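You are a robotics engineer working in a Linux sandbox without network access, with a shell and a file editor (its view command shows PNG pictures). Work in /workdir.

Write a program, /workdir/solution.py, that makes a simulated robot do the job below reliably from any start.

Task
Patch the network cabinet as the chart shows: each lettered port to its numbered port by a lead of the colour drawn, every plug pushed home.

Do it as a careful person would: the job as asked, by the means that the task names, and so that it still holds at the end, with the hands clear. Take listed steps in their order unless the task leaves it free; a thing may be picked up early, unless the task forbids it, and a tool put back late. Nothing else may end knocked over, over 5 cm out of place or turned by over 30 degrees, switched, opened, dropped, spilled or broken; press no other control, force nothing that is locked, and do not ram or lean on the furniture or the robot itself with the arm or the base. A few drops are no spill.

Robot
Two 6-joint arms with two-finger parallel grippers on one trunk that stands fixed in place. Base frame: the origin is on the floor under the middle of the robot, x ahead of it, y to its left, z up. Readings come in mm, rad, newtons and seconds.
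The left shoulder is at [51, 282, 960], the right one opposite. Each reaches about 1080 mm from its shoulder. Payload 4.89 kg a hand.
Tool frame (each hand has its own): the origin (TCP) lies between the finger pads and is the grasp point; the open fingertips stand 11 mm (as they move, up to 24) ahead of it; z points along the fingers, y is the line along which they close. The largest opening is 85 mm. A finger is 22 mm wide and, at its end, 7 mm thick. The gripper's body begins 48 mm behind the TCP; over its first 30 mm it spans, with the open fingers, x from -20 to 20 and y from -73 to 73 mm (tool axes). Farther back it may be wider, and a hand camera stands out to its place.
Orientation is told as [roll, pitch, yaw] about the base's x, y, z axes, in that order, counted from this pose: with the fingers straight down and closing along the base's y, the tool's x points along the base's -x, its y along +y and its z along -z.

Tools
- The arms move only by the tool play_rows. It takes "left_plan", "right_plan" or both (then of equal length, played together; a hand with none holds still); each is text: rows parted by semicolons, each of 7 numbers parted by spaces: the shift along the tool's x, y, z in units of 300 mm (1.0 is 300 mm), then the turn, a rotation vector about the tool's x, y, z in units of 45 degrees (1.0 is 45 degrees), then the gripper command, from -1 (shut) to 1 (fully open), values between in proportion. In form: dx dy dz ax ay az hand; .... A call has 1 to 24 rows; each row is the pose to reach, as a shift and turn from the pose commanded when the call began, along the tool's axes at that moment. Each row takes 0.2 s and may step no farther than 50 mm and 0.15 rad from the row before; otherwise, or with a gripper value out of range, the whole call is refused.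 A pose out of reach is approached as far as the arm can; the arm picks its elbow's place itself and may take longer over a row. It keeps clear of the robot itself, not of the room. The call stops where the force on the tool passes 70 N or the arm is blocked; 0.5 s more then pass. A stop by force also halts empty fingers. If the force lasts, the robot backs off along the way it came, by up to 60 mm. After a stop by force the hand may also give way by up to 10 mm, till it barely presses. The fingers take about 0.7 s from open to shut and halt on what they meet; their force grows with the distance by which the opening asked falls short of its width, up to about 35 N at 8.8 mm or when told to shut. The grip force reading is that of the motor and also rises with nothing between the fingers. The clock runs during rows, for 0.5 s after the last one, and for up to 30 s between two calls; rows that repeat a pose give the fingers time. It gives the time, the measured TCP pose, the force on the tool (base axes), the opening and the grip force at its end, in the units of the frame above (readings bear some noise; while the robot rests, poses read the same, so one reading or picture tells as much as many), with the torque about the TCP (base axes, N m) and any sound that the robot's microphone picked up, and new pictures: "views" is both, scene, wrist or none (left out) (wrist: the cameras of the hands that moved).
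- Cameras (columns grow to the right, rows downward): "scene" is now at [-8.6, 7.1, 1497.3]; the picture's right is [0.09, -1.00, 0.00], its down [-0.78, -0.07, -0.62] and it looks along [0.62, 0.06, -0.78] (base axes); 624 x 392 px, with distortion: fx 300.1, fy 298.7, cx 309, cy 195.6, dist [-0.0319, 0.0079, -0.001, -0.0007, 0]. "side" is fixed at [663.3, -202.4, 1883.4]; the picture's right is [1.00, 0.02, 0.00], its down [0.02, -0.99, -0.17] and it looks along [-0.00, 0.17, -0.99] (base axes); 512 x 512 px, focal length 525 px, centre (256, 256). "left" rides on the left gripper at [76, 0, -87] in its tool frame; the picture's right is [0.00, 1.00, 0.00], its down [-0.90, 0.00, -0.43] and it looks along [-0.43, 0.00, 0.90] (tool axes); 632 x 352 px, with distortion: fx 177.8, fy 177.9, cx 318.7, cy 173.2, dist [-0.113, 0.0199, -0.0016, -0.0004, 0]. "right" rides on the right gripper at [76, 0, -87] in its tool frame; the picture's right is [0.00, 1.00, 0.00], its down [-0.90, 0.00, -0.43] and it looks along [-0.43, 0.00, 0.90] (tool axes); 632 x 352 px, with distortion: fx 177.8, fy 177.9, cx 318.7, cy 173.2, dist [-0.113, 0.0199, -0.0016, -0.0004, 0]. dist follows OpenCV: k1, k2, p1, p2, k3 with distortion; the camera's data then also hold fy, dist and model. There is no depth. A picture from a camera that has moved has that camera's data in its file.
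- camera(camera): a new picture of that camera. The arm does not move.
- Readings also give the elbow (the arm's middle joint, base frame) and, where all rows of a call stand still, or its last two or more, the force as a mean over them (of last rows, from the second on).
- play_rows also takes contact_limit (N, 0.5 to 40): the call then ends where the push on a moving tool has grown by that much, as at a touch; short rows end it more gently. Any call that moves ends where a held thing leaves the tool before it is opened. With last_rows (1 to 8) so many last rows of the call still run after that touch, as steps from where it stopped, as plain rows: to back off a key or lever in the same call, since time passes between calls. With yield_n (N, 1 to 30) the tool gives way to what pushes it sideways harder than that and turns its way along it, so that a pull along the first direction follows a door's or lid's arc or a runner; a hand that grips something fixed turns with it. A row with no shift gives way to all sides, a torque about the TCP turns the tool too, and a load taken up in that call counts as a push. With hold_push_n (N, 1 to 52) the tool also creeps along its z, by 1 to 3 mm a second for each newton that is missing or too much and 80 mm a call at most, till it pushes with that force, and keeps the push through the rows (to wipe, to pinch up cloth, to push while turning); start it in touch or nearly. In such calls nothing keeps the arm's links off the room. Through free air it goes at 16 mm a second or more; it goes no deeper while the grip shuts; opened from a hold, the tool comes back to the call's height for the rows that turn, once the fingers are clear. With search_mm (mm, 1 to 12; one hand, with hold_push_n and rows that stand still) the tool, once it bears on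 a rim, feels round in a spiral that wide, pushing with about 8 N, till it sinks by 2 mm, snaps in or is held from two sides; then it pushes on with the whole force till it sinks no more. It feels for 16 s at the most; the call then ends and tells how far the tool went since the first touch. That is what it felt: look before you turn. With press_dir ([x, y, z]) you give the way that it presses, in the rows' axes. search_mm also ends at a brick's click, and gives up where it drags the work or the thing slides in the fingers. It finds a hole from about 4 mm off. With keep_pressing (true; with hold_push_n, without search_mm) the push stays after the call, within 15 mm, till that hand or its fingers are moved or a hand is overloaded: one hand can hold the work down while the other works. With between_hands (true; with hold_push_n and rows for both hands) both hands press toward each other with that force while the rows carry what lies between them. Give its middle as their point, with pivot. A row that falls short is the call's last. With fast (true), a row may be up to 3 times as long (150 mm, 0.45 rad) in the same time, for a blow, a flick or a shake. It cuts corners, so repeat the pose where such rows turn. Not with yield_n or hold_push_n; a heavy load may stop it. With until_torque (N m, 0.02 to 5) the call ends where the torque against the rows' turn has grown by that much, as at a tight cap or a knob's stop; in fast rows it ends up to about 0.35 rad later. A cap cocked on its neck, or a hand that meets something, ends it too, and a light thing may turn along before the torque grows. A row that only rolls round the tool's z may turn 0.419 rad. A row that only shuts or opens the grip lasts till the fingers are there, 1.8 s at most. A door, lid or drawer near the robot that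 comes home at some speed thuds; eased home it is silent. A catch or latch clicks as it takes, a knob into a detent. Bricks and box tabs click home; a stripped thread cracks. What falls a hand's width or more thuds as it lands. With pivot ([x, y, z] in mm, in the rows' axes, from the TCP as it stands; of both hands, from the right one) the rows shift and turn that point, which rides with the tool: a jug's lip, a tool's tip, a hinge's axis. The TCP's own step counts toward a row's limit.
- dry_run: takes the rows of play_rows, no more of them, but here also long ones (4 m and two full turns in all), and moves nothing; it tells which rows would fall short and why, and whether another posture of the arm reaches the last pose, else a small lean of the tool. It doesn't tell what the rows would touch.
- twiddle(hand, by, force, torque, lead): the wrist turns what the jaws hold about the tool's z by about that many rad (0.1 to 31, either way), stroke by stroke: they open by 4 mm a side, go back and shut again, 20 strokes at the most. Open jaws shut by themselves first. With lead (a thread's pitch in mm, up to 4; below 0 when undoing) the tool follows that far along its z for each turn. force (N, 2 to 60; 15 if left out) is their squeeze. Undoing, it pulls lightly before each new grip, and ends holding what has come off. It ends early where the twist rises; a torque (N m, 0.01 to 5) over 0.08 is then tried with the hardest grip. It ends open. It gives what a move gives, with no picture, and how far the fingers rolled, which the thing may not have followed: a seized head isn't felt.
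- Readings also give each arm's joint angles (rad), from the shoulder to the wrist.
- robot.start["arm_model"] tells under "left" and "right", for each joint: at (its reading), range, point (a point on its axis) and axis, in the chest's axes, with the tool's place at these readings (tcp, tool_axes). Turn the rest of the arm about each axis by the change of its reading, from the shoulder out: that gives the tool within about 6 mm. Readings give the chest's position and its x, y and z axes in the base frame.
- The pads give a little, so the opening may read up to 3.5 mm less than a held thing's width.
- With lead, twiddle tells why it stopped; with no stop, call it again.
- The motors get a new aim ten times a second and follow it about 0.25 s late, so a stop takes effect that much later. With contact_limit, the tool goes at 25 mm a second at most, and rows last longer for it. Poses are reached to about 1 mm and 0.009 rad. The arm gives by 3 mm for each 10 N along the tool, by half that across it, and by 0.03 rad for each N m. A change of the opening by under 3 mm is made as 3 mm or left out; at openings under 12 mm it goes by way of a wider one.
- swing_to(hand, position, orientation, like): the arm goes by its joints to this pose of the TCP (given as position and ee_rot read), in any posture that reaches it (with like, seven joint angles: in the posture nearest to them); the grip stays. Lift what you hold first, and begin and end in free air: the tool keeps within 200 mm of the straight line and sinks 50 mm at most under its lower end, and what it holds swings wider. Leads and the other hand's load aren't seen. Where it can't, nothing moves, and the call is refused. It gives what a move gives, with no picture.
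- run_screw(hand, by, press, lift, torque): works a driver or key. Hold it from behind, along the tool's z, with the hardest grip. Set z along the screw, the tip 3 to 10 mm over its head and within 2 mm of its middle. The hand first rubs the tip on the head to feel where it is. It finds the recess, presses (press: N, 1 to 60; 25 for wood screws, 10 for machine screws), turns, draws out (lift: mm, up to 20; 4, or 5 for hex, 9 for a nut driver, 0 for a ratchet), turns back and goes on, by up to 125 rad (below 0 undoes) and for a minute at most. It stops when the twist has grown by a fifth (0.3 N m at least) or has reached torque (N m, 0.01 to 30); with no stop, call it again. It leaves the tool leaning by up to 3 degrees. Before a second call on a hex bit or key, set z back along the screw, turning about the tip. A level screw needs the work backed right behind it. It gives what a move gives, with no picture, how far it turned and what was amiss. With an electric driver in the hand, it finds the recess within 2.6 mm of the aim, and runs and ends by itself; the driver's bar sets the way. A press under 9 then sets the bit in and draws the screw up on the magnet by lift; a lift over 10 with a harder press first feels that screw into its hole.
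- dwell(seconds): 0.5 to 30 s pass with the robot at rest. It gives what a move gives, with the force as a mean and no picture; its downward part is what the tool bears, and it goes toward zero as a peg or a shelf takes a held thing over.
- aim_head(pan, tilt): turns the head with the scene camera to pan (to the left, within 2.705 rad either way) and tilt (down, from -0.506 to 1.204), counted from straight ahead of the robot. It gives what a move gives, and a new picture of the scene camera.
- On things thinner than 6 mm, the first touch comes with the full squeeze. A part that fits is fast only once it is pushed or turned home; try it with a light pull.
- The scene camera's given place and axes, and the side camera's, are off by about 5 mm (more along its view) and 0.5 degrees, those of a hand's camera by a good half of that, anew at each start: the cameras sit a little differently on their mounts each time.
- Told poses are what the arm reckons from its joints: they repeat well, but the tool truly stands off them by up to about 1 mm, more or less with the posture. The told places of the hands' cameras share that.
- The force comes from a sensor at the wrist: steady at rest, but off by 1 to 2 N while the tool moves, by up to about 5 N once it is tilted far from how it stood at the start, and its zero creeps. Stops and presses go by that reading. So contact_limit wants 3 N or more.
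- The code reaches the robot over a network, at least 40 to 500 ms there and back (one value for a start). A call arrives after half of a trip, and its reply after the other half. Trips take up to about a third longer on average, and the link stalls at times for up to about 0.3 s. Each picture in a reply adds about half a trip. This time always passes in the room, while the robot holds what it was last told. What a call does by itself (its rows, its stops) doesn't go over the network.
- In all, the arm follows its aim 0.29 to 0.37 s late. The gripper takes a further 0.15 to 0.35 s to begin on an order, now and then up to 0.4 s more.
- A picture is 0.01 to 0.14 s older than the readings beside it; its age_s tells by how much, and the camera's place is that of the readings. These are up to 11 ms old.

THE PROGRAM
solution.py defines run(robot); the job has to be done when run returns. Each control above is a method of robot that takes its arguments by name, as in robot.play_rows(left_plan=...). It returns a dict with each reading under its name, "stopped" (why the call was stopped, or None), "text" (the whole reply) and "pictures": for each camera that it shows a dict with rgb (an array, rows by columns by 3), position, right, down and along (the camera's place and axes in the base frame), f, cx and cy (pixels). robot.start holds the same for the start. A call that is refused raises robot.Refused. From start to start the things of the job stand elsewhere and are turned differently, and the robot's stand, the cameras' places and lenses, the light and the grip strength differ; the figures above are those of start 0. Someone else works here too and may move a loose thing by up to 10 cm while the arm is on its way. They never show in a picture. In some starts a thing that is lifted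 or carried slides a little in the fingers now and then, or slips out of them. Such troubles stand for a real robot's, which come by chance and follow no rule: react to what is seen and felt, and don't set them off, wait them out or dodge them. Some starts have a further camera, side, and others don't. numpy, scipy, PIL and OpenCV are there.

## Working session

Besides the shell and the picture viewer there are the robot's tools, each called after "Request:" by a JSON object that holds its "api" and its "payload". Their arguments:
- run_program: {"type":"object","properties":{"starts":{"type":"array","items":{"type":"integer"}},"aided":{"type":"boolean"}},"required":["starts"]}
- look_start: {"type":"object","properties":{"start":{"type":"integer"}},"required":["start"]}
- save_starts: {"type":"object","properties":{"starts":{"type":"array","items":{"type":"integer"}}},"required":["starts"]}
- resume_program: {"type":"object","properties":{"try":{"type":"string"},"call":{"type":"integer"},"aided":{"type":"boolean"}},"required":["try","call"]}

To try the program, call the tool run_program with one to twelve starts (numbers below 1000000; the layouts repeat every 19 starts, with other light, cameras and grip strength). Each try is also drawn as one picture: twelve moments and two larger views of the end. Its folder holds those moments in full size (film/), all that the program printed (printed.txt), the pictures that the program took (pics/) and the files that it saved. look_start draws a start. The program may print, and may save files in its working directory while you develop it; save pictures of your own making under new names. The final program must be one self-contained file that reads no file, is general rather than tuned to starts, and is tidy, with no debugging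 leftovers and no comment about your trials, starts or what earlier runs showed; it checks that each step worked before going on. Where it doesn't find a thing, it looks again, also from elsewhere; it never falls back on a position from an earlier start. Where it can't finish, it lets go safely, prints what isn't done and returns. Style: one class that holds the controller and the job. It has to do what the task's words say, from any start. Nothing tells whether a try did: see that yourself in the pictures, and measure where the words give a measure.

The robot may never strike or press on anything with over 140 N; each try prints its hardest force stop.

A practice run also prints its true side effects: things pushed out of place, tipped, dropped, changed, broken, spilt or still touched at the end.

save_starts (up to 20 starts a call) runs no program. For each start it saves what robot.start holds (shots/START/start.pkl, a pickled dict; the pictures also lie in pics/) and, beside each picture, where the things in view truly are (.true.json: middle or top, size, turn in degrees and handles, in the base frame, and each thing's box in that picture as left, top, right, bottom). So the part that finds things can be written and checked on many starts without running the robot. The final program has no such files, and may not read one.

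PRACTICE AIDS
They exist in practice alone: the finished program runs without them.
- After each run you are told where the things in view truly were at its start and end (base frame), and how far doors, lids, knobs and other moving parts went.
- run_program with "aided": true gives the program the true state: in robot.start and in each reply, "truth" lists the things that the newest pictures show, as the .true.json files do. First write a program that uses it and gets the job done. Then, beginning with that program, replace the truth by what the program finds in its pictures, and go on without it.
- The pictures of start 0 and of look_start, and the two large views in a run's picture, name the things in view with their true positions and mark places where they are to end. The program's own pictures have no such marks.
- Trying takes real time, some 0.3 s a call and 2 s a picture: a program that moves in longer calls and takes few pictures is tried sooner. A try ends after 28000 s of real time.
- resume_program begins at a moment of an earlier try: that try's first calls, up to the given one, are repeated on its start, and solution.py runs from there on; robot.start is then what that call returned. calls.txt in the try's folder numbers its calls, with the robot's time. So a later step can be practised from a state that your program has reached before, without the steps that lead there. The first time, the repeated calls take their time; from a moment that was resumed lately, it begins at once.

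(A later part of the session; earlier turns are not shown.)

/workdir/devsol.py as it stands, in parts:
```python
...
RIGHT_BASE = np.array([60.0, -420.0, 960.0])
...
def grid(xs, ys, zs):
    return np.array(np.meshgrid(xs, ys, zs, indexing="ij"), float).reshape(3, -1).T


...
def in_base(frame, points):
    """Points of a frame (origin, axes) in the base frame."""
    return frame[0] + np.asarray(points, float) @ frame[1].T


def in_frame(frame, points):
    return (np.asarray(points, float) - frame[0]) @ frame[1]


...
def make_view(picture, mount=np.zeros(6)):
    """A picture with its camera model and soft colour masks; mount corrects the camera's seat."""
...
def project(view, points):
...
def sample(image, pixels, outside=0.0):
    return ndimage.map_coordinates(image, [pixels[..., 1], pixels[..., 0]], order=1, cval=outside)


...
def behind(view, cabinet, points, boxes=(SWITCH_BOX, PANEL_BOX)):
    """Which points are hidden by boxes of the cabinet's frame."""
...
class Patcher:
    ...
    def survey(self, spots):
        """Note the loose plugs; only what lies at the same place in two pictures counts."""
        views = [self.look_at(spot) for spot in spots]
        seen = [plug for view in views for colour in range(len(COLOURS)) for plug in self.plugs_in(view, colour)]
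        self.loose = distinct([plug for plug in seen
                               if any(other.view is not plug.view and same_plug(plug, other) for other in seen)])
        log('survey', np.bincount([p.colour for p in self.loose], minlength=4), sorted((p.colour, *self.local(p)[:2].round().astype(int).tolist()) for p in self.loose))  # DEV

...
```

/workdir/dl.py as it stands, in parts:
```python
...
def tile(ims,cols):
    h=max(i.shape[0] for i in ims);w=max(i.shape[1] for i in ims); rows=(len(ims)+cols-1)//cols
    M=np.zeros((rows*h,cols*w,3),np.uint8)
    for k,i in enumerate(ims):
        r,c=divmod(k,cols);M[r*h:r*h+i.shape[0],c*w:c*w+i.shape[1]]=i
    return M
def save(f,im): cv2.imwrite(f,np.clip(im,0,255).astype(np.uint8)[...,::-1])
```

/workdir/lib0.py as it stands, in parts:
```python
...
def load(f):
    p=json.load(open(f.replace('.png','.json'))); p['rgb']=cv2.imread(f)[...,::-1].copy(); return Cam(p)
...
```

```bash
cd /workdir && cat src/p3_cab.py src/p4_ports.py src/p5_plugs.py src/p6_arm.py
```

```text
# ---------------------------------------------------------------- the cabinet

def find_cabinet(views, bench):
    """Rough (origin, heading) of the cabinet: a long blue top next to a higher white one."""
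    across = np.linspace(-135, 135, 10)
    blue_top = grid([10, 30, 48], across, [SWITCH_BOX[1, 2]])
    white_top = grid([78, 112, 146], across, [PANEL_BOX[1, 2]])
    around = np.vstack([grid([-70], across[::2], [0]), grid([10, 30, 48], [-185, 185], [63]),
                        grid([80, 112, 146], [-180, 180], [123])])

    def score(origins, headings):
        total, seen = 0.0, 0.0
        for view in views:
            blue = cv2.GaussianBlur(ramp(view.masks[BLUE], 0.1, 0.5), (0, 0), 1.0)
            high, low = view.rgb.max(2), view.rgb.min(2)
            white = ramp(low / (high + 1), 0.7, 0.85) * ramp(high, 80, 130)
            black = ramp(high, 70, 50) * (1 - blue)
            parts = []
            for image, points in ((blue, blue_top), (white, white_top), (blue, around)):
                pixels = project(view, placed(points - [30, 0, 63], origins, headings))
                weight = 1 - sample(black, pixels, 1.0)
                parts.append(((sample(image, pixels) * weight).sum(-1), weight.sum(-1)))
            total, seen = total + np.array(parts)[:, 0], seen + np.array(parts)[:, 1]
        blue, white, spill = total / (seen + 3)
        return blue * white - spill

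    rows, columns = np.nonzero(cv2.blur(views[0].masks[BLUE], (5, 5)) > 0.4)
    middles = on_level(views[0], np.c_[columns, rows], bench + SWITCH_BOX[1, 2])
    middles = middles[(np.linalg.norm(middles[:, :2] - [700, 0], axis=1) < 500)]
    if not len(middles):
        return None
    middles = np.unique(np.round(middles / [15, 15, 1]), axis=0) * [15, 15, 1]
    headings = np.radians(np.arange(0, 360, 8.0))
    for _ in range(2):
        scores = score(middles, headings)
        i, j = np.unravel_index(scores.argmax(), scores.shape)
        good = scores[i, j] > 0.4
        weights = np.maximum(scores - scores[i, j] + 0.04, 0)
        middle, heading = middles[i], headings[j]
        if len(headings) < 20:
            middle = weights.sum(1) @ middles / weights.sum()
            heading = weights.sum(0) @ headings / weights.sum()
        middles = middle + grid(np.arange(-24, 25, 4), np.arange(-24, 25, 4), [0])
        headings = heading + np.radians(np.arange(-8, 9, 2.0))
    return (middle - turn("z", heading) @ [30, 0, 63], wrap(heading)) if good else None


def spot_ports(view, cabinet, ports, reach):
    """Those of the open ports that show within reach of their places, as {port: pixel}."""
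    along, up = np.arange(-12, 12.1, 0.5), np.arange(-9, 9.1, 0.5)
    throat = -np.outer(ramp(abs(along), 7.4, 5.4), ramp(abs(up), 5.6, 3.6)).astype(np.float32)
    shifts = np.arange(-reach, reach + 0.1, 0.5)
    patch = grid([0], np.arange(-12 - reach, 12.1 + reach, 0.5), np.arange(-9 - reach, 9.1 + reach, 0.5))
    found = {}
    for row in filter(None, ([port for port in ports if port // 8 == tier] for tier in (0, 1))):
        patches = sample(view.rgb[..., 2], project(view, in_base(cabinet, PORTS[row, None] + patch)))
        matches = np.array([cv2.matchTemplate(p.reshape(len(along) + len(shifts) - 1, -1), throat,
                                              cv2.TM_CCOEFF_NORMED) for p in patches])
        together = ndimage.maximum_filter(ramp(matches, 0.5, 0.8), (1, 7, 7)).sum(0)
        common = np.unravel_index(cv2.blur(together, (7, 7)).argmax(), together.shape)
        near = np.hypot(*(np.indices(together.shape) - np.reshape(common, (2, 1, 1)))) < 9
        for port, match in zip(row, matches):
            i, j = np.unravel_index((match * near).argmax(), match.shape)
            if match[i, j] > 0.75 and 0 < min(i, j) and max(i, j) < len(shifts) - 1:
                fine = [(c - a) / (4 * (2 * b - a - c) + 1e-6)
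                        for a, b, c in (match[i - 1:i + 2, j], match[i, j - 1:j + 2])]
                spot = PORTS[port] + [0, shifts[i] + fine[0], shifts[j] + fine[1]]
                found[port] = project(view, in_base(cabinet, spot))
    return found


def port_misses(view, cabinet, spots):
    return project(view, in_base(cabinet, PORTS[list(spots)])) - np.reshape(list(spots.values()), (-1, 2))


def fit_cabinet(views, rough, ports, mount):
    """The cabinet's exact frame and the hand camera's true seat, from the open ports; or None."""
    def frame(x):
        return x[:3], turn("z", x[3])

    def misses(x):
        return np.vstack([port_misses(seated(view, x[4:]), frame(x), spots) for view, spots in zip(views, seen)])

    def residuals(x):
        return np.r_[misses(x).ravel() / 0.3, (x[4:] - mount) / np.repeat([4, 0.005], 3),
                     (x[2] - rough[0][2]) / 10, (x[3] - heading) / 0.1]

    heading = heading_of(rough[1][:, 0])
    best, most = None, 0.5 * len(ports) * len(views)
    for along in (0, -10, 10, -20, 20, -30, 30):
        x = np.r_[in_base(rough, [0, along, 0]), heading, mount]
        for reach in (14, 6, 3):
            seen = [spot_ports(seated(view, x[4:]), frame(x), ports, reach) for view in views]
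            x = least_squares(residuals, x, loss="soft_l1", max_nfev=25,
                              x_scale=np.r_[1, 1, 1, 0.005, 1, 1, 1, [0.005] * 3]).x
        matched = np.sum(np.linalg.norm(misses(x), axis=1) < 1)
        ends_seen = all(any(port in spots for spots in seen) for port in {0, 7} & set(ports))
        if matched > most and ends_seen:
            best, most = (frame(x), x[4:]), matched
    return best


def track_cabinet(view, cabinet, ports):
    """The cabinet's frame after a small slide on the bench, and how many open ports agree with it."""
    def slid(x):
        return nudged(cabinet, [x[0], x[1], 0, 0, 0, x[2] / 150])

    spots = spot_ports(view, cabinet, ports, 12)
    fit = least_squares(lambda x: np.r_[port_misses(view, slid(x), spots).ravel() / 0.5, x / [4, 4, 2]],
                        np.zeros(3), loss="soft_l1")
    return slid(fit.x), np.sum(np.linalg.norm(port_misses(view, slid(fit.x), spots), axis=1) < 1.5)

# ---------------------------------------------------------------- plugs and cables

def behind(view, cabinet, points, boxes=(SWITCH_BOX, PANEL_BOX)):
    """Which points are hidden by boxes of the cabinet's frame."""
    eye, points = in_frame(cabinet, view.position), in_frame(cabinet, points)
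    hidden = np.zeros(points.shape[:-1], bool)
    for box in boxes:
        shares = np.array([(side - eye) / (points - eye + 1e-9) for side in box + [[-3], [3]]])
        hidden |= shares.min(0).max(-1) < np.minimum(shares.max(0).min(-1), 1)
    return hidden


def find_plugs(view, cabinet, colour):
    """The plugs of a colour that lie on the bench in a picture: a thick boot with a pale nose."""
    level = cabinet[0][2] + PLUG_BOX[1, 2]
    steps = np.arange(-330, 331, 2.0)
    floor = grid(view.position[0] + steps, view.position[1] + steps, [level + 2])
    mask, coloured = view.masks[colour], view.masks.max(0)
    thick = sample(mask, project(view, floor)) * ~behind(view, cabinet, floor)
    thick = cv2.GaussianBlur(thick.reshape(len(steps), -1), (0, 0), 2.0)
    headings = np.radians(np.arange(0, 360, 10.0))
    parts = (grid([-9, -3, 3, 8], [-4, 0, 4], [3]), grid([16, 19, 22], [-2.5, 2.5], [4]),
             grid([-16, -20], [0], [1]), grid([-14, -4, 6, 16, 26], [-15, 15], [2]))
    plugs = []
    for column, row in peaks(thick, 7, 0.5).astype(int)[:40]:
        origins = floor[row * len(steps) + column] + grid(*[np.arange(-6, 7, 2.0)] * 2, [-2])
        boot, nose, relief, beside = (project(view, placed(part, origins, headings)) for part in parts)
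        score = (sample(mask, boot).mean(-1) ** 2 * sample(view.pale * (1 - mask), nose).mean(-1) ** 0.5
                 * (0.5 + 0.5 * sample(mask, relief).mean(-1)) * (1 - sample(coloured, beside).mean(-1) ** 1.5))
        i, j = np.unravel_index(score.argmax(), score.shape)
        if score[i, j] > 0.35:
            plugs.append(SimpleNamespace(
                colour=colour, pose=(origins[i], turn("z", headings[j])), view=view, score=score[i, j],
                weight=score[i, j] * (view.position[2] - level) / np.sum((origins[i] - view.position) ** 2)))
    return distinct(plugs)


def distinct(plugs):
    """The plugs without repeats, each as it was best seen."""
    kept = []
    for plug in sorted(plugs, key=lambda plug: -plug.weight):
        if all(np.linalg.norm(other.pose[0] - plug.pose[0]) > 13 for other in kept):
            kept.append(plug)
    return kept


def same_plug(one, other, within=10.0):
    return (one.colour == other.colour and np.linalg.norm(one.pose[0] - other.pose[0]) < within
            and one.pose[1][:, 0] @ other.pose[1][:, 0] > 0.85)


def outside(view, pose, points, pixels):
    """How far each pixel lies outside the outline of a convex part of a plug."""
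    outline = project(view, in_base(pose, points))
    outline = outline[cv2.convexHull(outline.astype(np.float32), returnPoints=False)[:, 0]]
    edges = np.roll(outline, -1, 0) - outline
    normals = edges[:, ::-1] * [1, -1] / (np.linalg.norm(edges, axis=1, keepdims=True) + 1e-9)
    return (pixels @ normals.T - (outline * normals).sum(1)).max(1)


def plug_layers(view, pose, pixels, blur):
    """How much of each pixel the parts of a plug and their tops cover."""
    boot, nose = corners(BOOT), corners(NOSE)
    parts = [[RELIEF], [boot, boot[1::2]], [nose, nose[1::2]]]
    distances = abs(in_frame(pose, view.position)[0] - np.array([2 * BOOT[0, 0], 0, 2 * BOOT[1, 0]]))
    layers = np.empty((0, len(pixels)))
    for i in np.argsort(-distances):
        covers = [0.5 - 0.5 * np.tanh(outside(view, pose, points, pixels) / blur) for points in parts[i]]
        layers = np.vstack([layers * (1 - covers[0]), covers])
    return layers.T


def plug_window(view, colour, pose, margin):
    """The pixels round a plug, the pairs of them that are compared, and their colour steps."""
    outline = project(view, in_base(pose, corners(PLUG_BOX)))
    size = view.pale.shape[::-1]
    low = np.clip(outline.min(0) - margin, 0, size).astype(int)
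    high = np.clip(outline.max(0) + margin + 1, 0, size).astype(int)
    pixels = grid(np.arange(low[0], high[0]), np.arange(low[1], high[1]), [0])[:, :2].astype(int)
    foreign = cv2.dilate(np.delete(view.masks, colour, 0).max(0), np.ones((3, 3)))
    pixels = pixels[(outside(view, pose, corners(PLUG_BOX), pixels) < margin)
                    & (foreign[pixels[:, 1], pixels[:, 0]] < 0.6)]
    index = np.full(np.add(size, 2), -1)
    index[tuple(pixels.T)] = np.arange(len(pixels))
    pairs = np.vstack([np.c_[np.arange(len(pixels)), index[tuple((pixels + step).T)]] for step in ((2, 0), (0, 2))])
    pairs = pairs[pairs[:, 1] >= 0]
    rgb = view.rgb[pixels[:, 1], pixels[:, 0]]
    steps = rgb[pairs[:, 0]] - rgb[pairs[:, 1]]
    return view, pixels, pairs, steps / np.sqrt(np.sum(steps ** 2) / (steps.size + 1) + 1)


def fit_plug(views, colour, pose, freedom):
    """The pose, within about freedom of the given one, whose edges best fit the pictures."""
    def misses(x):
        parts = [x[:6] / np.array(freedom), x[6:]]
        for view, pixels, pairs, steps in windows:
            layers = plug_layers(view, nudged(pose, x), pixels, np.exp(x[6]))
            edges = layers[pairs[:, 0]] - layers[pairs[:, 1]]
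            paints = np.linalg.solve(edges.T @ edges + 1e-2 * np.eye(edges.shape[1]), edges.T @ steps)
            parts.append((steps - edges @ paints).ravel())
        return np.concatenate(parts)

    x = np.r_[np.zeros(6), 0.7]
    for margin in (5, 2):
        windows = [plug_window(view, colour, nudged(pose, x), margin) for view in views]
        fit = least_squares(misses, x, loss="soft_l1", x_scale=[1, 1, 1, 0.05, 0.05, 0.05, 0.3], max_nfev=12, ftol=1e-4)
        x = fit.x
    return nudged(pose, x), np.mean(fit.fun[7:] ** 2) if len(fit.fun) > 100 else 1.0


def crowding(views, pose, along=GRIP_PLACES[0]):
    """The share of the fingers' places, so far along a plug, that cables or other plugs take up."""
    places = in_base(pose, grid(along + np.linspace(-12, 12, 13), [-17, -15, -13, -11, 11, 13, 15, 17], [1]))
    taken = np.ones(len(places))
    for view in views:
        pixels = project(view, places)
        other = outside(view, pose, corners(PLUG_BOX), pixels) > 1.0
        taken = np.minimum(taken, sample(cv2.dilate(view.masks.max(0), np.ones((2, 2))), pixels) * other)
    return taken.mean()


def follow_cable(view, cabinet, colour, start, ends):
    """Follow a cable from the plug at start.

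    Gives how smoothly it runs on into each of the plugs in ends (0 is perfect, less is worse), and
    the side of the plug (1 left, -1 right) that it curls back on.
    """
    level = cabinet[0][2] + 4

    def tail(pose):
        near, far = on_level(view, project(view, in_base(pose, [[-14, 0, 0], [-24, 0, 0]])), level)
        return far, heading_of(far - near)

    tint = view.tints[colour]
    ridge = ramp(tint - cv2.medianBlur((tint * 100 + 128).astype(np.uint8), 31) / 100 + 1.28, 0.04, 0.25)
    ridge = ridge * ramp(view.masks[colour] - np.delete(view.masks, colour, 0).max(0), -0.5, -0.1)
    place, first = tail(start)
    places, angles, scores = place[None], np.array([first]), np.zeros(1)
    tails = [tail(plug.pose) for plug in ends]
    arrivals = np.full(len(ends), -np.inf)
    bends = np.array([-0.45, -0.25, -0.1, 0, 0.1, 0.25, 0.45])
    for step in range(95):
        angles = (angles[:, None] + bends).ravel()
        places = np.repeat(places, len(bends), 0) + 4 * np.c_[np.cos(angles), np.sin(angles), 0 * angles]
        seen = np.where(behind(view, cabinet, places), 0.3, sample(ridge, project(view, places), 0.5))
        scores = (scores[:, None] - 3 * bends ** 2).ravel() + seen - 1
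        order = np.argsort(-scores)
        cells = np.round(np.c_[places[:, :2] / 2.5, angles / 0.2]).astype(np.int64) @ [1 << 32, 1 << 16, 1]
        keep = order[np.sort(np.unique(cells[order], return_index=True)[1])[:1500]]
        places, angles, scores = places[keep], angles[keep], scores[keep]
        if step == 55:
            side = np.sign(first - angles[0])
        if step >= 55:
            for i, (place, angle) in enumerate(tails):
                miss = np.sum((places - place) ** 2, 1) / 16 + 4 * wrap(angles - angle - np.pi) ** 2
                arrivals[i] = max(arrivals[i], np.max(scores - miss))
    return arrivals, side



# ---------------------------------------------------------------- the arm

def arm_pose(model, joints):
    """The tool's place and axes in the chest's frame, and their derivatives by the joints."""
    place, axes, pivots = np.zeros(3), np.eye(3), []
    for point, axis, change in zip(model.point, model.axis, joints - model.at):
        pivots.append((place + axes @ point, axes @ axis))
        spin = cv2.Rodrigues(axis * change)[0]
        place, axes = place + axes @ (point - spin @ point), axes @ spin
    tcp = place + axes @ model.tcp
    points, directions = np.array(pivots).transpose(1, 2, 0)
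    jacobian = np.vstack([np.cross(directions, tcp[:, None] - points, axis=0), 200 * directions])
    return tcp, axes @ model.tool_axes, jacobian


def solve_arm(model, joints, position, axes):
    """Joint angles for a tool pose, going on from the given ones; None if out of easy reach."""
    for _ in range(40):
        tcp, reached, jacobian = arm_pose(model, joints)
        error = np.r_[position - model.chest - tcp, 200 * cv2.Rodrigues(axes @ reached.T)[0][:, 0]]
        if np.linalg.norm(error) < 0.5:
            joints = np.r_[joints[:-1], wrap(joints[-1])]
            inside = np.all((joints >= model.low) & (joints <= model.high))
            return joints if inside else None
        step = jacobian.T @ np.linalg.solve(jacobian @ jacobian.T + 25 * np.eye(6), error)
        joints = joints + step * min(1.0, 0.5 / np.abs(step).max())
        joints[ELBOW] = max(joints[ELBOW], 0.1)
    return None


def make_arm_model(start, hand):
    told = {key: np.array(value, float) for key, value in start["arm_model"][hand].items()}
    margin = np.where(told["range"][:, 0] < told["range"][:, 1], 0.06, 0.0)
    low, high = told["range"][:, 0] + margin, told["range"][:, 1] - margin
    low[ELBOW] = 0.2
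    return SimpleNamespace(at=told["at"], point=told["point"], axis=told["axis"], tcp=told["tcp"],
                           tool_axes=told["tool_axes"].T, low=low, high=high,
                           chest=np.array(start["chest position"], float))


def tool_heading(pose):
    """The tool's heading, unwrapped so that it stays within the wrist's turning range."""
    position, axes = pose
    outward = heading_of(position - RIGHT_BASE) - 0.17
    return outward + wrap(heading_of(np.cross(axes[:, 1], UP)) - outward)


def between(start, end, share):
    """A pose on the way from one to another, turning the way that the wrist can."""
    first, last = tool_heading(start), tool_heading(end)
    near, far = turn("z", -first) @ start[1], turn("z", -last) @ end[1]
    lean = near @ cv2.Rodrigues(share * cv2.Rodrigues(near.T @ far)[0])[0]
    return start[0] + share * (end[0] - start[0]), turn("z", first + share * (last - first)) @ lean


def path_rows(waypoints, step):
    """Poses along the waypoints, each within a row's limits of the one before."""
    poses = []
    for start, end in zip(waypoints, waypoints[1:]):
        swing = 10 * angle_between(start, between(start, end, 0.1))
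        count = int(np.ceil(max(np.linalg.norm(end[0] - start[0]) / step, swing / 0.14, 1)))
        poses += [between(start, end, (i + 1) / count) for i in range(count)]
    return poses


def hand_points(pose):
    """Points on the outside of the nearly shut hand and its camera, in the base frame."""
    points = [grid([-thick, 0, thick], np.linspace(-wide, wide, 5), [depth]) for depth, thick, wide in HAND_SHAPE]
    return in_base(pose, np.vstack(points + [CAMERA_SEAT + grid([-20, 20], [-45, 0, 45], [0, -25])]))


def gap_to_cabinet(cabinet, points):
    local = in_frame(cabinet, points)
    return min(np.linalg.norm(local - np.clip(local, *box), axis=1).min() for box in (SWITCH_BOX, PANEL_BOX))


def drawn_in(pose, distance):
    """A pose moved level toward the right shoulder."""
    inward = (RIGHT_BASE - pose[0]) * [1, 1, 0]
    return pose[0] + distance * inward / np.linalg.norm(inward), pose[1]
```

```bash
cd /workdir && cat build.sh dev.py sm.py lg.sh pm.py dl.py; ls runs; ls runs/009* | head -40
```

```text
#!/bin/bash
cd /workdir; cat src/p[0-8]*.py > vis.py; cat src/p*.py | grep -v '# DEV$' > final.py; cat src/p*.py dev.py > devsol.py
if [ "$1" = final ]; then cp final.py solution.py; else cp devsol.py solution.py; fi
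import pickle
np.set_printoptions(precision=2,suppress=True,linewidth=250,legacy='1.25')
_L=[]; _N={}
def log(*a):
    if not _L: _L.append(open('log.txt','w'))
    print(*a,file=_L[0],flush=True)
def dump(f,x): pickle.dump(x,open(f,'wb'))
def picname(c='right'):
    _N[c]=_N.get(c,0)+1; return f'#{_N[c]}'
# one-line-per-run summary
import sys,glob,re
for d in sorted(glob.glob(f'runs/{sys.argv[1]}_start*'),key=lambda d:int(d.split('start')[1])):
    try: L=open(d+'/log.txt').read().split('\n')
    except: continue
    seq=[]
    for l in L:
        if l.startswith('LOWER'): seq.append(' L'+l.split()[1])
        elif l.startswith('UPPER'): seq.append('u')
        elif '!! stop' in l and 'sank' not in l: seq.append('D' if 'left the tool' in l else 'X' if 'passed its limit' in l else '!' if 'force on the tool' in l else 'R')
        elif 'search' in l: seq.append('s')
        elif 'not there' in l: seq.append('?')
        elif l.startswith('survey'): seq.append('V')
        elif l.startswith('cabinet'): seq.append('C')
        elif 'heard' in l: seq.append('h')
    F=[max(float(x.split(':')[1]) for x in l.split('[')[0].split()[1:]) for l in L if l.startswith('  push') and ':' in l]
    print(d.split('start')[1],''.join(seq),'Fmax',max(F,default=0),open(d+'/printed.txt').read().strip().replace('\n',' ')[-60:])
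#!/bin/bash
# lg.sh run start [pattern-to-drop]
grep -v "${3:-^chart}" /workdir/runs/$1_start$2/log.txt | cut -c1-${W:-170}
# pm.py cols scale run:n,n,n run:n ... -> /tmp/m.png (n = '#n' of the log, right camera)
import sys,glob; from mont import mont
fs=[]
for a in sys.argv[3:]:
    r,ns=a.split(':'); d=glob.glob('runs/'+r.replace('_','_start'))[0]; L=sorted(glob.glob(d+'/pics/*right.png'),key=lambda f:int(f.split('/')[-1].split('_')[0]))
    fs+=[L[int(n)] for n in ns.split(',')]
mont(fs,'/tmp/m.png',int(sys.argv[1]),float(sys.argv[2]))
import json,glob,pickle,cv2,numpy as np
def pic(f):
    p=json.load(open(f.replace('.png','.json'))); p['rgb']=cv2.imread(f)[...,::-1].copy(); return p
def survey(s):
    d=f'runs/006_start{s}'; fs=sorted(glob.glob(d+'/pics/*right.png'))[1:]
    return [pic(f) for f in fs], pickle.load(open(d+'/log.pkl','rb'))['cab']
S=[20,21,22,24,26,28,29,30,31,32,33,34]
def tile(ims,cols):
    h=max(i.shape[0] for i in ims);w=max(i.shape[1] for i in ims); rows=(len(ims)+cols-1)//cols
    M=np.zeros((rows*h,cols*w,3),np.uint8)
    for k,i in enumerate(ims):
        r,c=divmod(k,cols);M[r*h:r*h+i.shape[0],c*w:c*w+i.shape[1]]=i
    return M
def save(f,im): cv2.imwrite(f,np.clip(im,0,255).astype(np.uint8)[...,::-1])
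002_start0
003_start0
004_start0
005_start0
005_start19
005_start38
006_start20
006_start21
006_start22
006_start24
006_start26
006_start28
006_start29
006_start30
006_start31
006_start32
006_start33
006_start34
007_start22
007_start26
007_start33
007_start34
008_start20
008_start22
008_start24
008_start26
008_start28
008_start33
009_start20
009_start22
009_start24
009_start28
009_start30
009_start31
009_start33
009_start34
runs/009_start20:
cab.pkl
calls.txt
film
film.png
log.txt
pics
printed.txt
solution.py

runs/009_start22:
cab.pkl
calls.txt
film
film.png
log.txt
pics
printed.txt
solution.py

runs/009_start24:
cab.pkl
calls.txt
film
film.png
log.txt
pics
printed.txt
solution.py

runs/009_start28:
cab.pkl
calls.txt
film
film.png
log.txt
pics
printed.txt
solution.py
```

View /workdir/start0/pics/000_side.png

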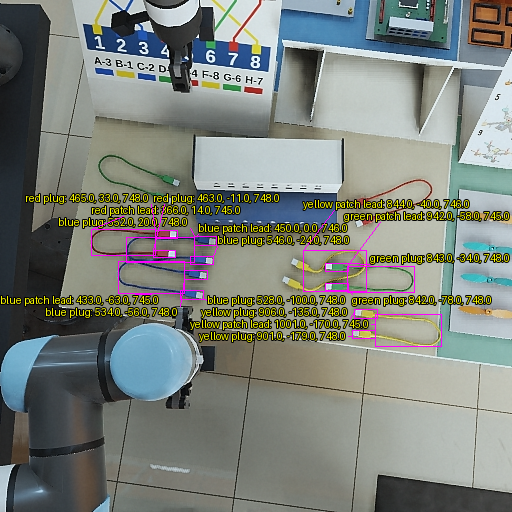

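```bash
cd /workdir && ls shots/0 shots/0/pics; python3 -c "
import json
d=json.load(open('shots/0/pics/000_side.true.json'))
print(json.dumps(d)[:3000])
"; python3 sm.py 009; cat t10.py | head -40
```

```text
shots/0:
pics
start.pkl

shots/0/pics:
000_left.json
000_left.png
000_left.true.json
000_right.json
000_right.png
000_right.true.json
000_scene.json
000_scene.png
000_scene.true.json
000_side.json
000_side.png
000_side.true.json
{"time_s": 0.0, "things": [{"name": "blue patch lead", "centre": [450.0, 0.0, 746.0], "corners": [[524.0, -21.0, 748.0], [530.0, 23.0, 748.0], [391.0, 17.0, 745.0], [388.0, -20.0, 748.0]], "top_z": 748.0, "box": [126, 237, 194, 262]}, {"name": "blue plug", "centre": [546.0, -24.0, 748.0], "size": [14.0, 12.0, 48.0], "yaw": -97.0, "tilt": 90, "foot_top_z": [742.0, 754.0], "box": [190, 256, 213, 264]}, {"name": "blue plug", "centre": [552.0, 20.0, 748.0], "size": [14.0, 12.0, 48.0], "yaw": -97.0, "tilt": 90, "foot_top_z": [742.0, 754.0], "box": [194, 236, 216, 245]}, {"name": "yellow patch lead", "centre": [1001.0, -170.0, 745.0], "corners": [[1058.0, -193.0, 744.0], [1058.0, -159.0, 744.0], [928.0, -138.0, 748.0], [923.0, -182.0, 748.0]], "top_z": 748.0, "box": [375, 314, 441, 346]}, {"name": "yellow plug", "centre": [901.0, -179.0, 748.0], "size": [14.0, 12.0, 48.0], "yaw": 83.0, "tilt": 90, "foot_top_z": [742.0, 754.0], "box": [352, 330, 375, 338]}, {"name": "yellow plug", "centre": [906.0, -135.0, 748.0], "size": [14.0, 12.0, 48.0], "yaw": 83.0, "tilt": 90, "foot_top_z": [742.0, 754.0], "box": [354, 309, 377, 318]}, {"name": "blue patch lead", "centre": [433.0, -63.0, 745.0], "corners": [[512.0, -53.0, 748.0], [375.0, -37.0, 744.0], [370.0, -73.0, 744.0], [506.0, -96.0, 748.0]], "top_z": 748.0, "box": [118, 261, 184, 293]}, {"name": "blue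 plug", "centre": [528.0, -100.0, 748.0], "size": [14.0, 12.0, 48.0], "yaw": -98.0, "tilt": 90, "foot_top_z": [742.0, 754.0], "box": [180, 290, 203, 299]}, {"name": "blue plug", "centre": [534.0, -56.0, 748.0], "size": [14.0, 12.0, 48.0], "yaw": -98.0, "tilt": 90, "foot_top_z": [742.0, 754.0], "box": [184, 270, 207, 279]}, {"name": "green patch lead", "centre": [942.0, -58.0, 745.0], "corners": [[1003.0, -78.0, 744.0], [1005.0, -46.0, 744.0], [865.0, -35.0, 748.0], [864.0, -79.0, 748.0]], "top_z": 748.0, "box": [347, 266, 414, 292]}, {"name": "green plug", "centre": [842.0, -78.0, 748.0], "size": [14.0, 12.0, 48.0], "yaw": 89.0, "tilt": 90, "foot_top_z": [742.0, 754.0], "box": [325, 283, 348, 290]}, {"name": "green plug", "centre": [843.0, -34.0, 748.0], "size": [14.0, 12.0, 48.0], "yaw": 89.0, "tilt": 90, "foot_top_z": [742.0, 754.0], "box": [325, 263, 348, 271]}, {"name": "red patch lead", "centre": [366.0, 14.0, 745.0], "corners": [[442.0, -11.0, 748.0], [443.0, 33.0, 748.0], [308.0, 31.0, 744.0], [308.0, -5.0, 744.0]], "top_z": 748.0, "box": [91, 229, 155, 255]}, {"name": "red plug", "centre": [463.0, -11.0, 748.0], "size": [14.0, 12.0, 48.0], "yaw": -92.0, "tilt": 90, "foot_top_z": [742.0, 754.0], "box": [153, 250, 175, 257]}, {"name": "red plug", "centre": [465.0, 33.0, 748.0], "size": [14.0, 12.0, 48.0], "yaw": -92.0, "tilt": 90, "foot_top_z": [742.0, 754.0], "box": [155, 230, 177, 238]}, {"name": "yellow patch lead", "centre": [844.0, -40.0, 746.0], "corners": [[904.0, -33.0, 750.0], [886.0, 0.0, 747.0], [768.0, -82.0, 748.0], [773.0, -84.0, 748.0]], "top_z": 750.0, "box": [303, 250, 366, 291]}]}
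20 CV L1u L2u L3! L3 L3! L3!! L3us L4 L4R! L4R! L4V? L4? L4? Fmax 29.0 Not done: D to 5 (green). 6 780.6
22 CV L1u L0u L2u L3R! L3u!!u!u!!u!!u!!u!! Fmax 20.0 Not done: E to 4 (red). 7 745.8
24 CV L1 L1u L2u L3! L3u L4u L5u L0u L6VV! L6! L6! L6 L6! L6! Fmax 21.0 Not done: H to 7 (red). 12 1153.0
28 CV L1u L2!u L3!R! L3!sR! L3V!!R! L3V!s! L3! L3! Fmax 35.0 Not done: E to 4 (red). 4 729.6
30 CV L1u L2s! L2u L3u L4h L4u L0u L5u L6VV! L6u L7 L7! L7u Fmax 26.0 16 1498.1
31 CV L2u L1u L0u L3! L3u L4u L5u L6u!Du!u!u!u!u!! Fmax 18.0 Not done: H to 7 (red). 13 1003.9
33 CV L1u L2sus L0sus L3su L4us L5u L6VV! L6su L7u Fmax 20.0 16 1150.9
34 CV L2s! L2! L2! L2u L3u!!u!u!uu L4!! L4R L4!s! L4! L4!! L4! Fmax 34.0 Not done: D to 5 (green). 4 1195.8
from devsol import *; from dl import *
import devsol,time
devsol.log=lambda *a:None
R=pickle.load(open('fit.pkl','rb')); ALL=pickle.load(open('plugs.pkl','rb'))
chart=[(0,2,2),(1,0,3),(2,1,2),(3,4,1),(4,3,0),(5,7,3),(6,5,1),(7,6,0)]
for s in S:
    st=pickle.load(open(f'shots/{s%19}/start.pkl','rb')); j=Patcher(SimpleNamespace(start=st)); j.cabinet,j.mount=R[s]
    j.loose=[p for p in ALL[s] if j.local(p)[0]<300 and p.score>.5]; t=time.time()
    print(s,[l.lower for l in j.plan(chart)],round(time.time()-t,1),[(p.colour,*j.local(p)[:2].round().astype(int).tolist()) for p in j.loose if j.local(p)[0]<0 and abs(j.local(p)[1])<200])
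```

View /workdir/runs/009_start30/film.png

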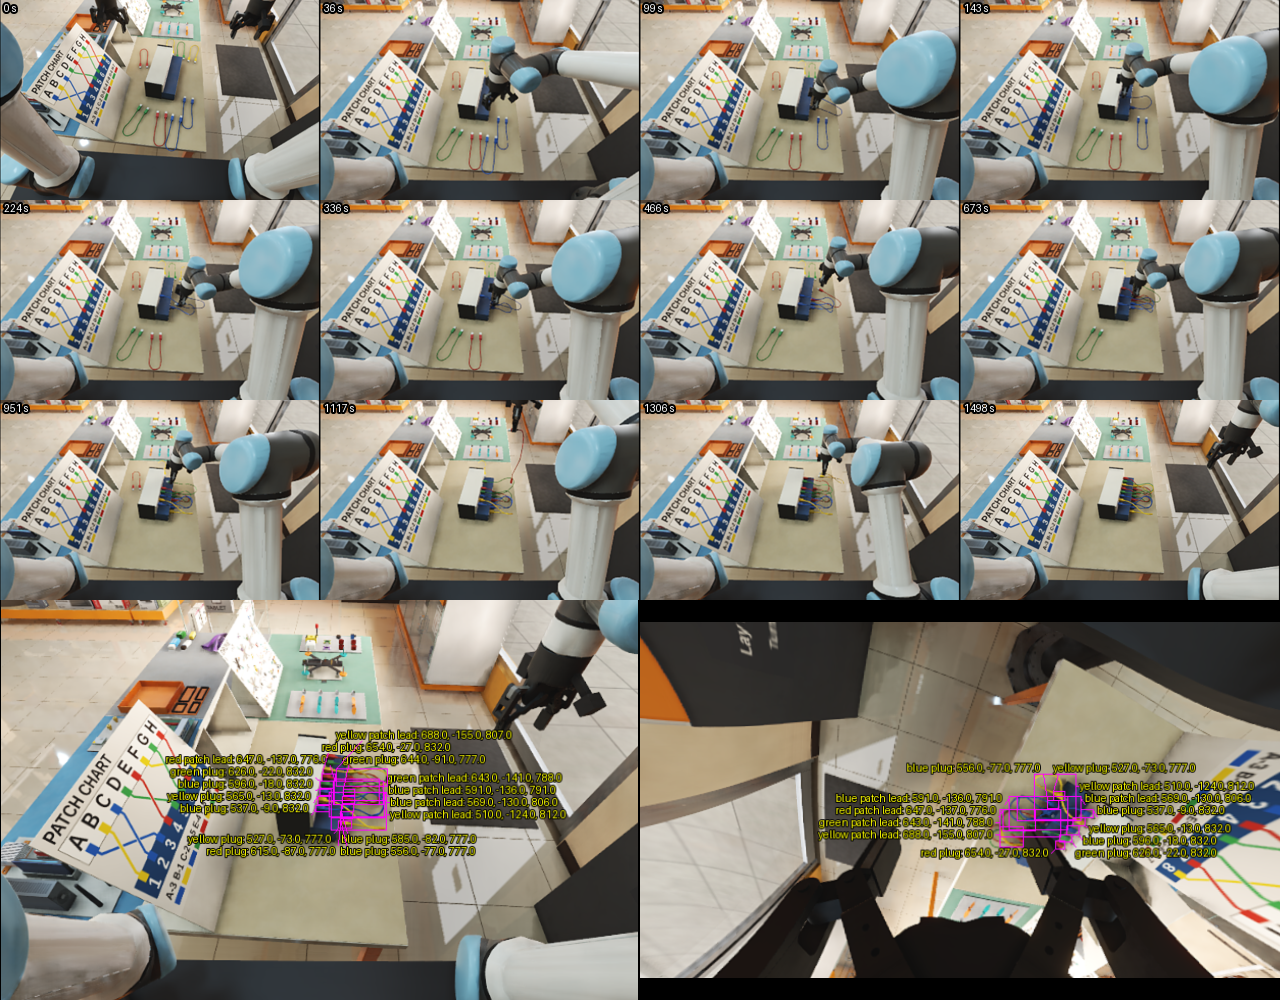

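```bash
cd /workdir && cat > t12.py <<'EOF'
# top-down mosaics of survey runs in the cabinet frame
from devsol import *; from dl import *
R=pickle.load(open('fit.pkl','rb'))
ims=[]
for s in S:
    pics,_=survey(s); cab,mount=R[s]
    xs=np.arange(330,-300,-2.0); ys=np.arange(480,-480,-2.0)
    g=grid(xs,ys,[4]); P=in_base(cab,g)
    best=np.zeros(len(P)); out=np.zeros((len(P),3))
    for p in pics:
        v=make_view(p,mount); px=project(v,P)
        d=P-v.position; w=-d[:,2]/np.linalg.norm(d,axis=1)**2.0
        ok=(px[:,0]>2)&(px[:,0]<629)&(px[:,1]>2)&(px[:,1]<260)&((d@v.axes[2])>0)&~behind(v,cab,P)
        w=w*ok; m=w>best; best[m]=w[m]
        for c in range(3): out[m,c]=sample(v.rgb[...,c],px[m])
    im=out.reshape(len(xs),len(ys),3).astype(np.uint8).copy()
    def pt(x,y): return int((480-y)/2),int((330-x)/2)
    cv2.rectangle(im,pt(0,150),pt(160,-150),(255,255,255),1)
    b=in_frame(cab,RIGHT_BASE)
    cv2.putText(im,f'{s} base {b[0]:.0f},{b[1]:.0f}',(170,150),0,0.45,(255,255,255),1)
    ims.append(im)
save('/tmp/m.png',tile(ims,4))
EOF
python3 t12.py
```

```text
(no output)
```

View /tmp/m.png

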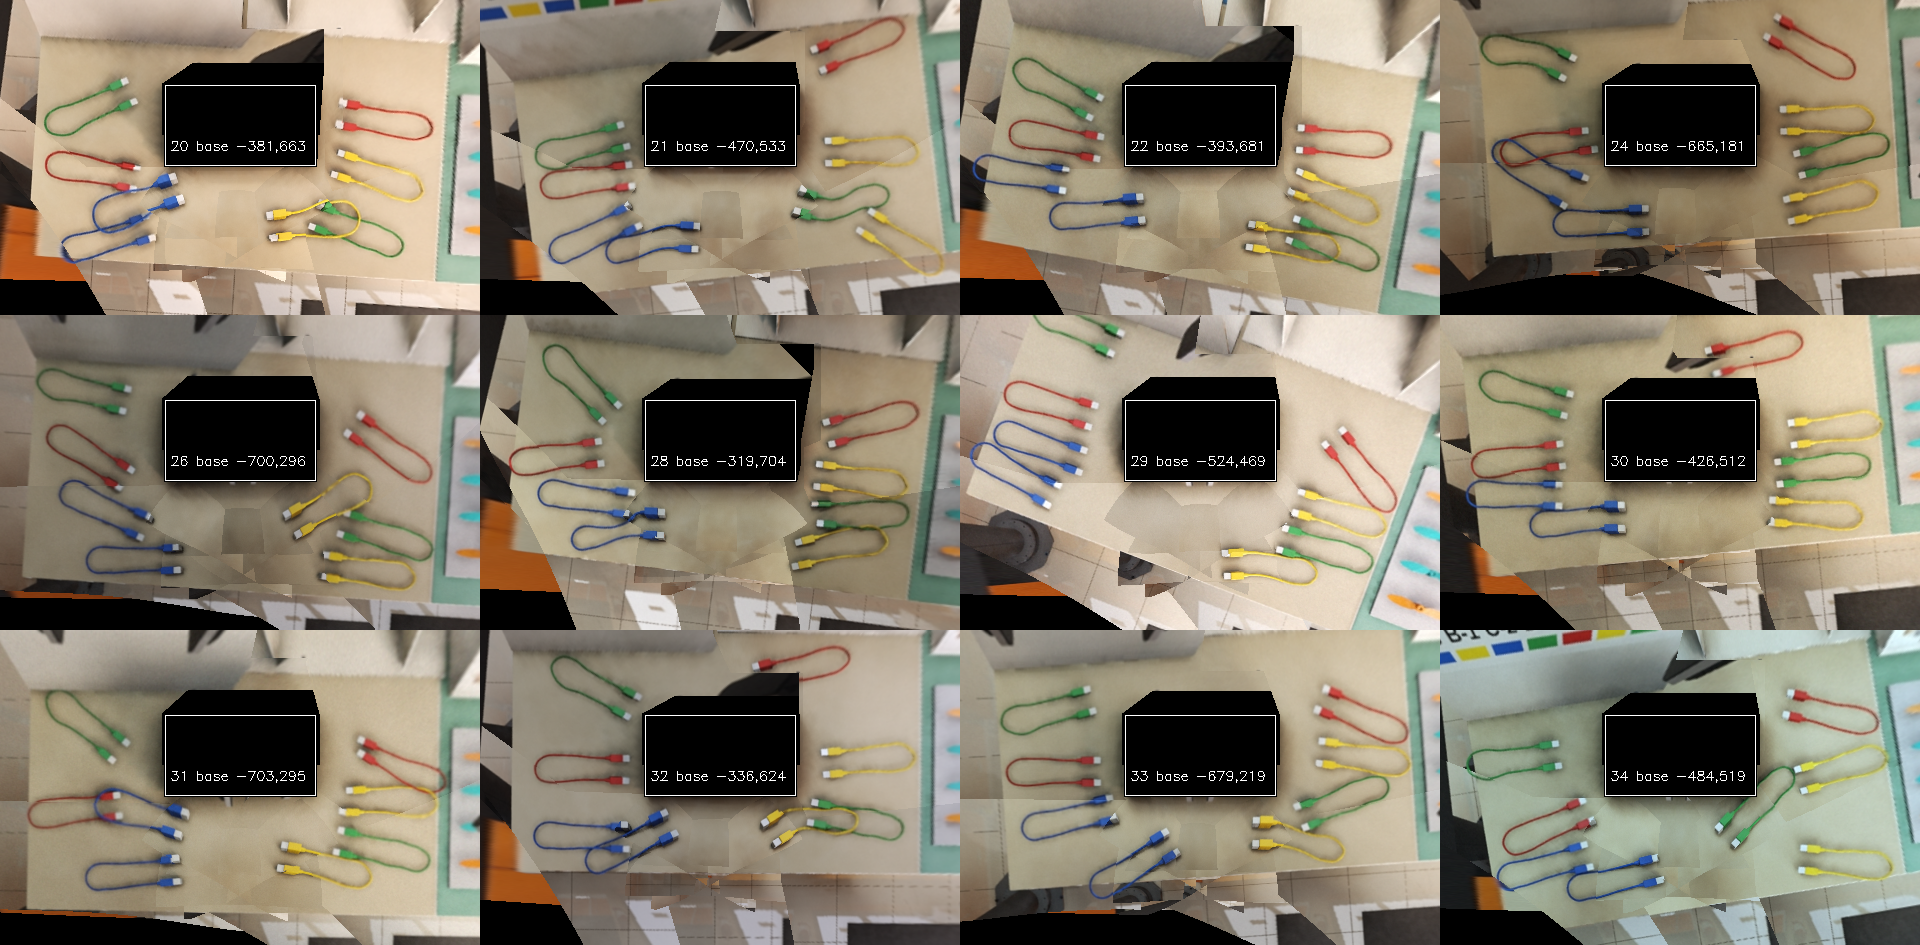

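```bash
cd /workdir && head -c 900 runs/009_start33/calls.txt; echo; grep -h -E "^(LOWER|UPPER|  track|  push|  search|  grip|  inhand|cabinet)" runs/009_start33/log.txt | cut -c1-190 | head -60
```

```text
1 1.4 s play_rows
2 3.7 s play_rows
3 5.1 s aim_head
4 6.5 s aim_head
5 10.2 s play_rows
6 10.3 s camera
7 12.1 s play_rows
8 12.2 s camera
9 13.8 s play_rows
10 13.9 s camera
11 15.5 s play_rows
12 15.6 s camera
13 18.6 s aim_head
14 21.5 s play_rows
15 21.6 s camera
16 24.2 s play_rows
17 24.4 s camera
18 27.6 s play_rows
19 27.7 s camera
20 30.3 s play_rows
21 30.4 s camera
22 32.8 s play_rows
23 32.9 s camera
24 37.3 s play_rows
25 37.4 s camera
26 42.9 s play_rows
27 43.0 s camera
28 48.1 s play_rows
29 48.2 s camera
30 50.7 s play_rows
31 52.6 s play_rows
32 54.1 s play_rows
33 70.5 s play_rows
34 72.8 s play_rows
35 88.5 s play_rows
36 93.2 s play_rows
37 93.3 s camera
38 94.9 s play_rows
39 96.0 s play_rows
40 97.1 s play_rows
41 98.2 s play_rows
42 99.1 s play_rows
43 100.0 s play_rows
44 100.9 s play_rows
45 101.8 s play_rows
46 102.7 s play_rows
47 103.6 s play_rows
48 104.5 s
cabinet [689.81 -84.21 743.85] 0.800809622109143 [ 4.46  1.83 -3.27  0.   -0.01  0.  ]
LOWER 1 blue -1 32.8
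  grip 13.9 along -4.0 [-4.5  -0.24 20.92] 0.14 True [-0.08 -0.64  0.5 ]
  track 3 of 16 [0.07 1.04 0.  ] 0.003
  inhand [0.58 1.41] tilt 0.001 0.23
  push -3:0 1:1 3:5 4:8 7:8 7:11 8:14 9:16 12:11 [11.58 -1.23  0.01] [-10.61  -0.26   1.3 ] True
UPPER 10 107.1
  track 12 of 15 [0.09 0.19 0.  ] -0.001
  grip 13.9 along -4.0 [-3.83  0.51 20.97] 0.15 True [-0.49  0.22  0.8 ]
  track 8 of 15 [0.49 0.49 0.  ] 0.001
  inhand [1.12 1.24] tilt -0.016 0.58
  push -2:-0 0:2 3:5 6:4 7:8 8:11 10:9 12:10 [12.39 -1.32 -0.25] [-9.76  0.15  1.1 ] True
LOWER 2 blue -1 148.9
  grip 13.9 along -4.0 [-4.03 -0.36 21.12] 0.15 True [-0.42  0.29  0.7 ]
  track 2 of 14 [-0.83  1.62  0.  ] 0.003
  inhand [0.13 1.72] tilt -0.002 0.24
  push -2:0 -0:3 0:14 [ 0.05  0.63 -0.39] [-14.14   0.36   3.2 ] False
  search [10.47 -1.59 -0.17] None
  push 10:-0 11:8 13:8 [12.97 -1.64  0.11] [-8.27  0.34  1.8 ] True
UPPER 8 224.5
  track 10 of 13 [0.09 0.28 0.  ] -0.001
  grip 13.9 along -4.0 [-3.43  0.21 20.98] 0.15 True [-0.14  0.28  0.7 ]
  track 9 of 13 [0.02 1.36 0.  ] 0.002
  inhand [-0.12  1.25] tilt -0.006 0.43
  push -2:0 1:3 1:12 [ 0.64  0.14 -0.14] [-11.91  -1.49   1.3 ] False
  search [ 8.59 -2.87 -0.14] None
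  push 9:-0 9:9 11:10 13:9 [12.83 -2.74 -0.11] [-9.19  0.3   1.1 ] True
LOWER 0 yellow 1 276.7
  grip 13.9 along -4.0 [-3.9  -0.11 21.37] 0.15 True [-0.21  0.07  0.8 ]
  track 4 of 12 [0.09 0.09 0.  ] -0.001
  inhand [-0.57  1.45] tilt 0.147 0.25
  push -2:0 0:1 0:10 0:19 [ 0.16  0.18 -0.23] [-18.52   0.46   1.9 ] False
  search [ 6.68 -2.74 -2.35] None
  push 7:0 7:10 7:16 7:19 8:20 11:16 12:15 13:17 [13.27 -2.64 -0.63] [-17.4   -0.12   2.9 ] True
UPPER 9 362.7
  track 8 of 11 [-0.06  1.14  0.  ] -0.003
  grip 13.9 along -4.0 [-4.31  0.52 21.33] 0.15 True [-0.63  0.51  0.9 ]
  track 9 of 11 [ 0.73 -0.63  0.  ] -0.001
  inhand [-0.61  1.79] tilt -0.013 0.31
  push -2:-0 1:-0 2:7 2:14 [ 1.94 -0.2  -0.42] [-13.78   0.59   2.7 ] False
  search [ 8.93 -2.69 -0.32] None
  push 9:-1 9:9 10:14 11:14 11:18 14:14 [13.83 -2.88 -0.35] [-14.09  -0.81  -1.2 ] True
LOWER 3 red -1 416.0
  grip 13.9 along -4.0 [-3.79 -0.04 21.32] 0.14 True [-0.42  0.29  0.8 ]
  track 1 of 10 [-0.15 -0.27  0.  ] -0.0
  inhand [0.42 1.45] tilt 0.071 0.22
  push -3:0 -0:3 -0:14 [-0.05  0.07  0.02] [-13.85   0.38   3.  ] False
  search [ 9.25 -2.61 -1.5 ] None
  push 9:-0 9:8 9:15 11:15 12:15 [12.13 -2.77 -1.31] [-14.65  -0.52   1.8 ] True
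UPPER 12 494.7
  track 9 of 9 [ 0.32 -0.61  0.  ] -0.005
  grip 13.9 along -4.0 [-3.85  0.43 20.84] 0.15 True [-0.55  0.72  0.5 ]
  track 4 of 9 [ 0.9  -1.11  0.  ] -0.005
  inhand [1.05 0.56] tilt -0.014 0.63
  push -2:-0 0:2 3:4 6:4 7:10 8:13 10:11 12:9 [12.02 -1.18 -0.09] [-9.41 -0.24  0.6 ] True
LOWER 4 green -1 537.5
  grip 13.9 along -4.0 [-4.18  0.14 20.69] 0.15 True [-0.35  0.36  0.6 ]
  track 0 of 8 [0. 0. 0.] -0.0
  inhand [0.85 1.57] tilt -0.018 0.3
  push -2:-0 1:2 3:4 5:4 7:8 8:13 9:14 9:17 12:10 [12.26 -1.36 -0.12] [-10.34  -1.29  -1.3 ] True
```

```bash
cd /workdir && for s in 30 34 20; do echo == $s; grep -h -B5 -A2 "  search" runs/009_start$s/log.txt | grep -v -E "pic|landed|cand" | cut -c1-200; done; python3 -c "
import pickle
st=pickle.load(open('shots/0/start.pkl','rb')); print([k for k in st]); print(st['text'][:1500])"
```

```text
== 30
  track 2 of 14 [0.32 0.3  0.  ] 0.0
  inhand [-4.44  1.15] tilt 0.321 0.33
  push -2:1 1:2 1:9 1:16 [ 1.3  -0.56 -0.59] [-15.75  -0.25   0.2 ] False
  !! stop stopped in row 2 (right hand): it sank and bears again, or is held fro at [-28.92  44.16  53.04] off [ 1.6   5.02 -1.96]
  search [ 2.86 -0.88 -2.8 ] None
  !! stop stopped in row 6 (right hand): the force on the tool changed by as muc at [-62.73 -54.9   36.64] off [ 0.26 -0.09  8.64]
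LOWER 2 blue -1 266.3
== 34
  track 3 of 16 [-0.04  0.18  0.  ] 0.005
  inhand [-3.13  0.81] tilt 0.215 0.23
  push -2:0 1:0 2:8 2:11 [ 1.64 -0.5  -0.58] [-11.31  -0.55   1.8 ] False
  !! stop stopped in row 2 (right hand): it sank and bears again, or is held fro at [-25.91  45.49  54.36] off [ 0.36  7.56 -0.88]
  search [ 4.65 -0.34 -2.96] None
  push 5:1 5:9 5:15 5:20 5:22 5:26 5:29 6:34 [ 5.53 -0.61 -2.84] [-34.07  -0.37   2.5 ] False
  !! stop stopped in row 6 (right hand): the force on the tool changed by as muc at [-61.39 -56.06  42.66] off [ 0.78  0.32 14.66]
--
  track 0 of 12 [0. 0. 0.] -0.0
  inhand [0.61 0.71] tilt -0.046 0.68
  !! stop stopped in row 3 (right hand): the force on the tool changed by as muc at [-48.59 -15.59  54.96] off [ -0.6  -10.73  -0.1 ]
  push -13:29 [-12.58  -1.05   0.1 ] [-29.22  -0.54   5.4 ] False
  search [-12.53   2.38  -3.77] None
  !! stop stopped in row 6 (right hand): the force on the tool changed by as muc at [ -61.1  -146.28   38.06] off [ 0.97  0.61 10.06]
LOWER 4 green -1 989.3
== 20
  track 5 of 11 [0.58 0.17 0.  ] 0.003
  inhand [-1.25  0.36] tilt 0.175 0.78
  push -2:0 1:0 2:5 2:13 [ 1.91 -0.17 -0.41] [-12.58   0.17   1.2 ] False
  !! stop stopped in row 2 (right hand): it sank and bears again, or is held fro at [ 39.69 -15.31 112.25] off [-0.74  8.59  2.1 ]
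  search [6.14 0.42 1.28] None
  push 6:1 6:9 7:14 7:17 7:19 7:25 7:26 7:29 8:29 10:29 12:27 13:28 16:24 18:24 19:23 [18.74  0.37  3.33] [-23.32   0.51  -0.8 ] True
LOWER 4 green -1 530.4
['stopped', 'text', 't', 'left_position', 'left_ee_rot', 'left_force', 'left_moment', 'left_gripper_width', 'left_gripper_force', 'left_joint angles', 'left_elbow', 'right_position', 'right_ee_rot', 'right_force', 'right_moment', 'right_gripper_width', 'right_gripper_force', 'right_joint angles', 'right_elbow', 'chest position', 'chest axes', 'head pan, tilt', 'pictures', 'arm_model']
t: 0.0
left_position: [545.0, 255.7, 1084.2]
left_ee_rot: [0.0, 0.0, 0.0]
left_force: [0.0, 0.0, 0.0]
left_moment: [0.0, 0.0, 0.0]
left_gripper_width: 85.2
left_gripper_force: 0.0
left_joint angles: [0.061, 0.016, 0.0, 1.705, 1.721, 1.571, 0.063]
left_elbow: [65.8, 413.0, 1385.0]
right_position: [560.4, -224.8, 1065.5]
right_ee_rot: [0.0, 0.0, 0.0]
right_force: [0.0, 0.0, 0.0]
right_moment: [0.0, 0.0, 0.0]
right_gripper_width: 85.2
right_gripper_force: 0.1
right_joint angles: [0.12, 0.084, 0.0, 1.682, 1.766, 1.571, 0.12]
right_elbow: [94.0, -408.8, 1384.0]
chest position: [0.1, -0.0, 960.1]
chest axes: [[1.0, 0.0, 0.0], [0.0, 1.0, 0.0], [0.0, 0.0, 1.0]]
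head pan, tilt: [0.091, 0.899]
```

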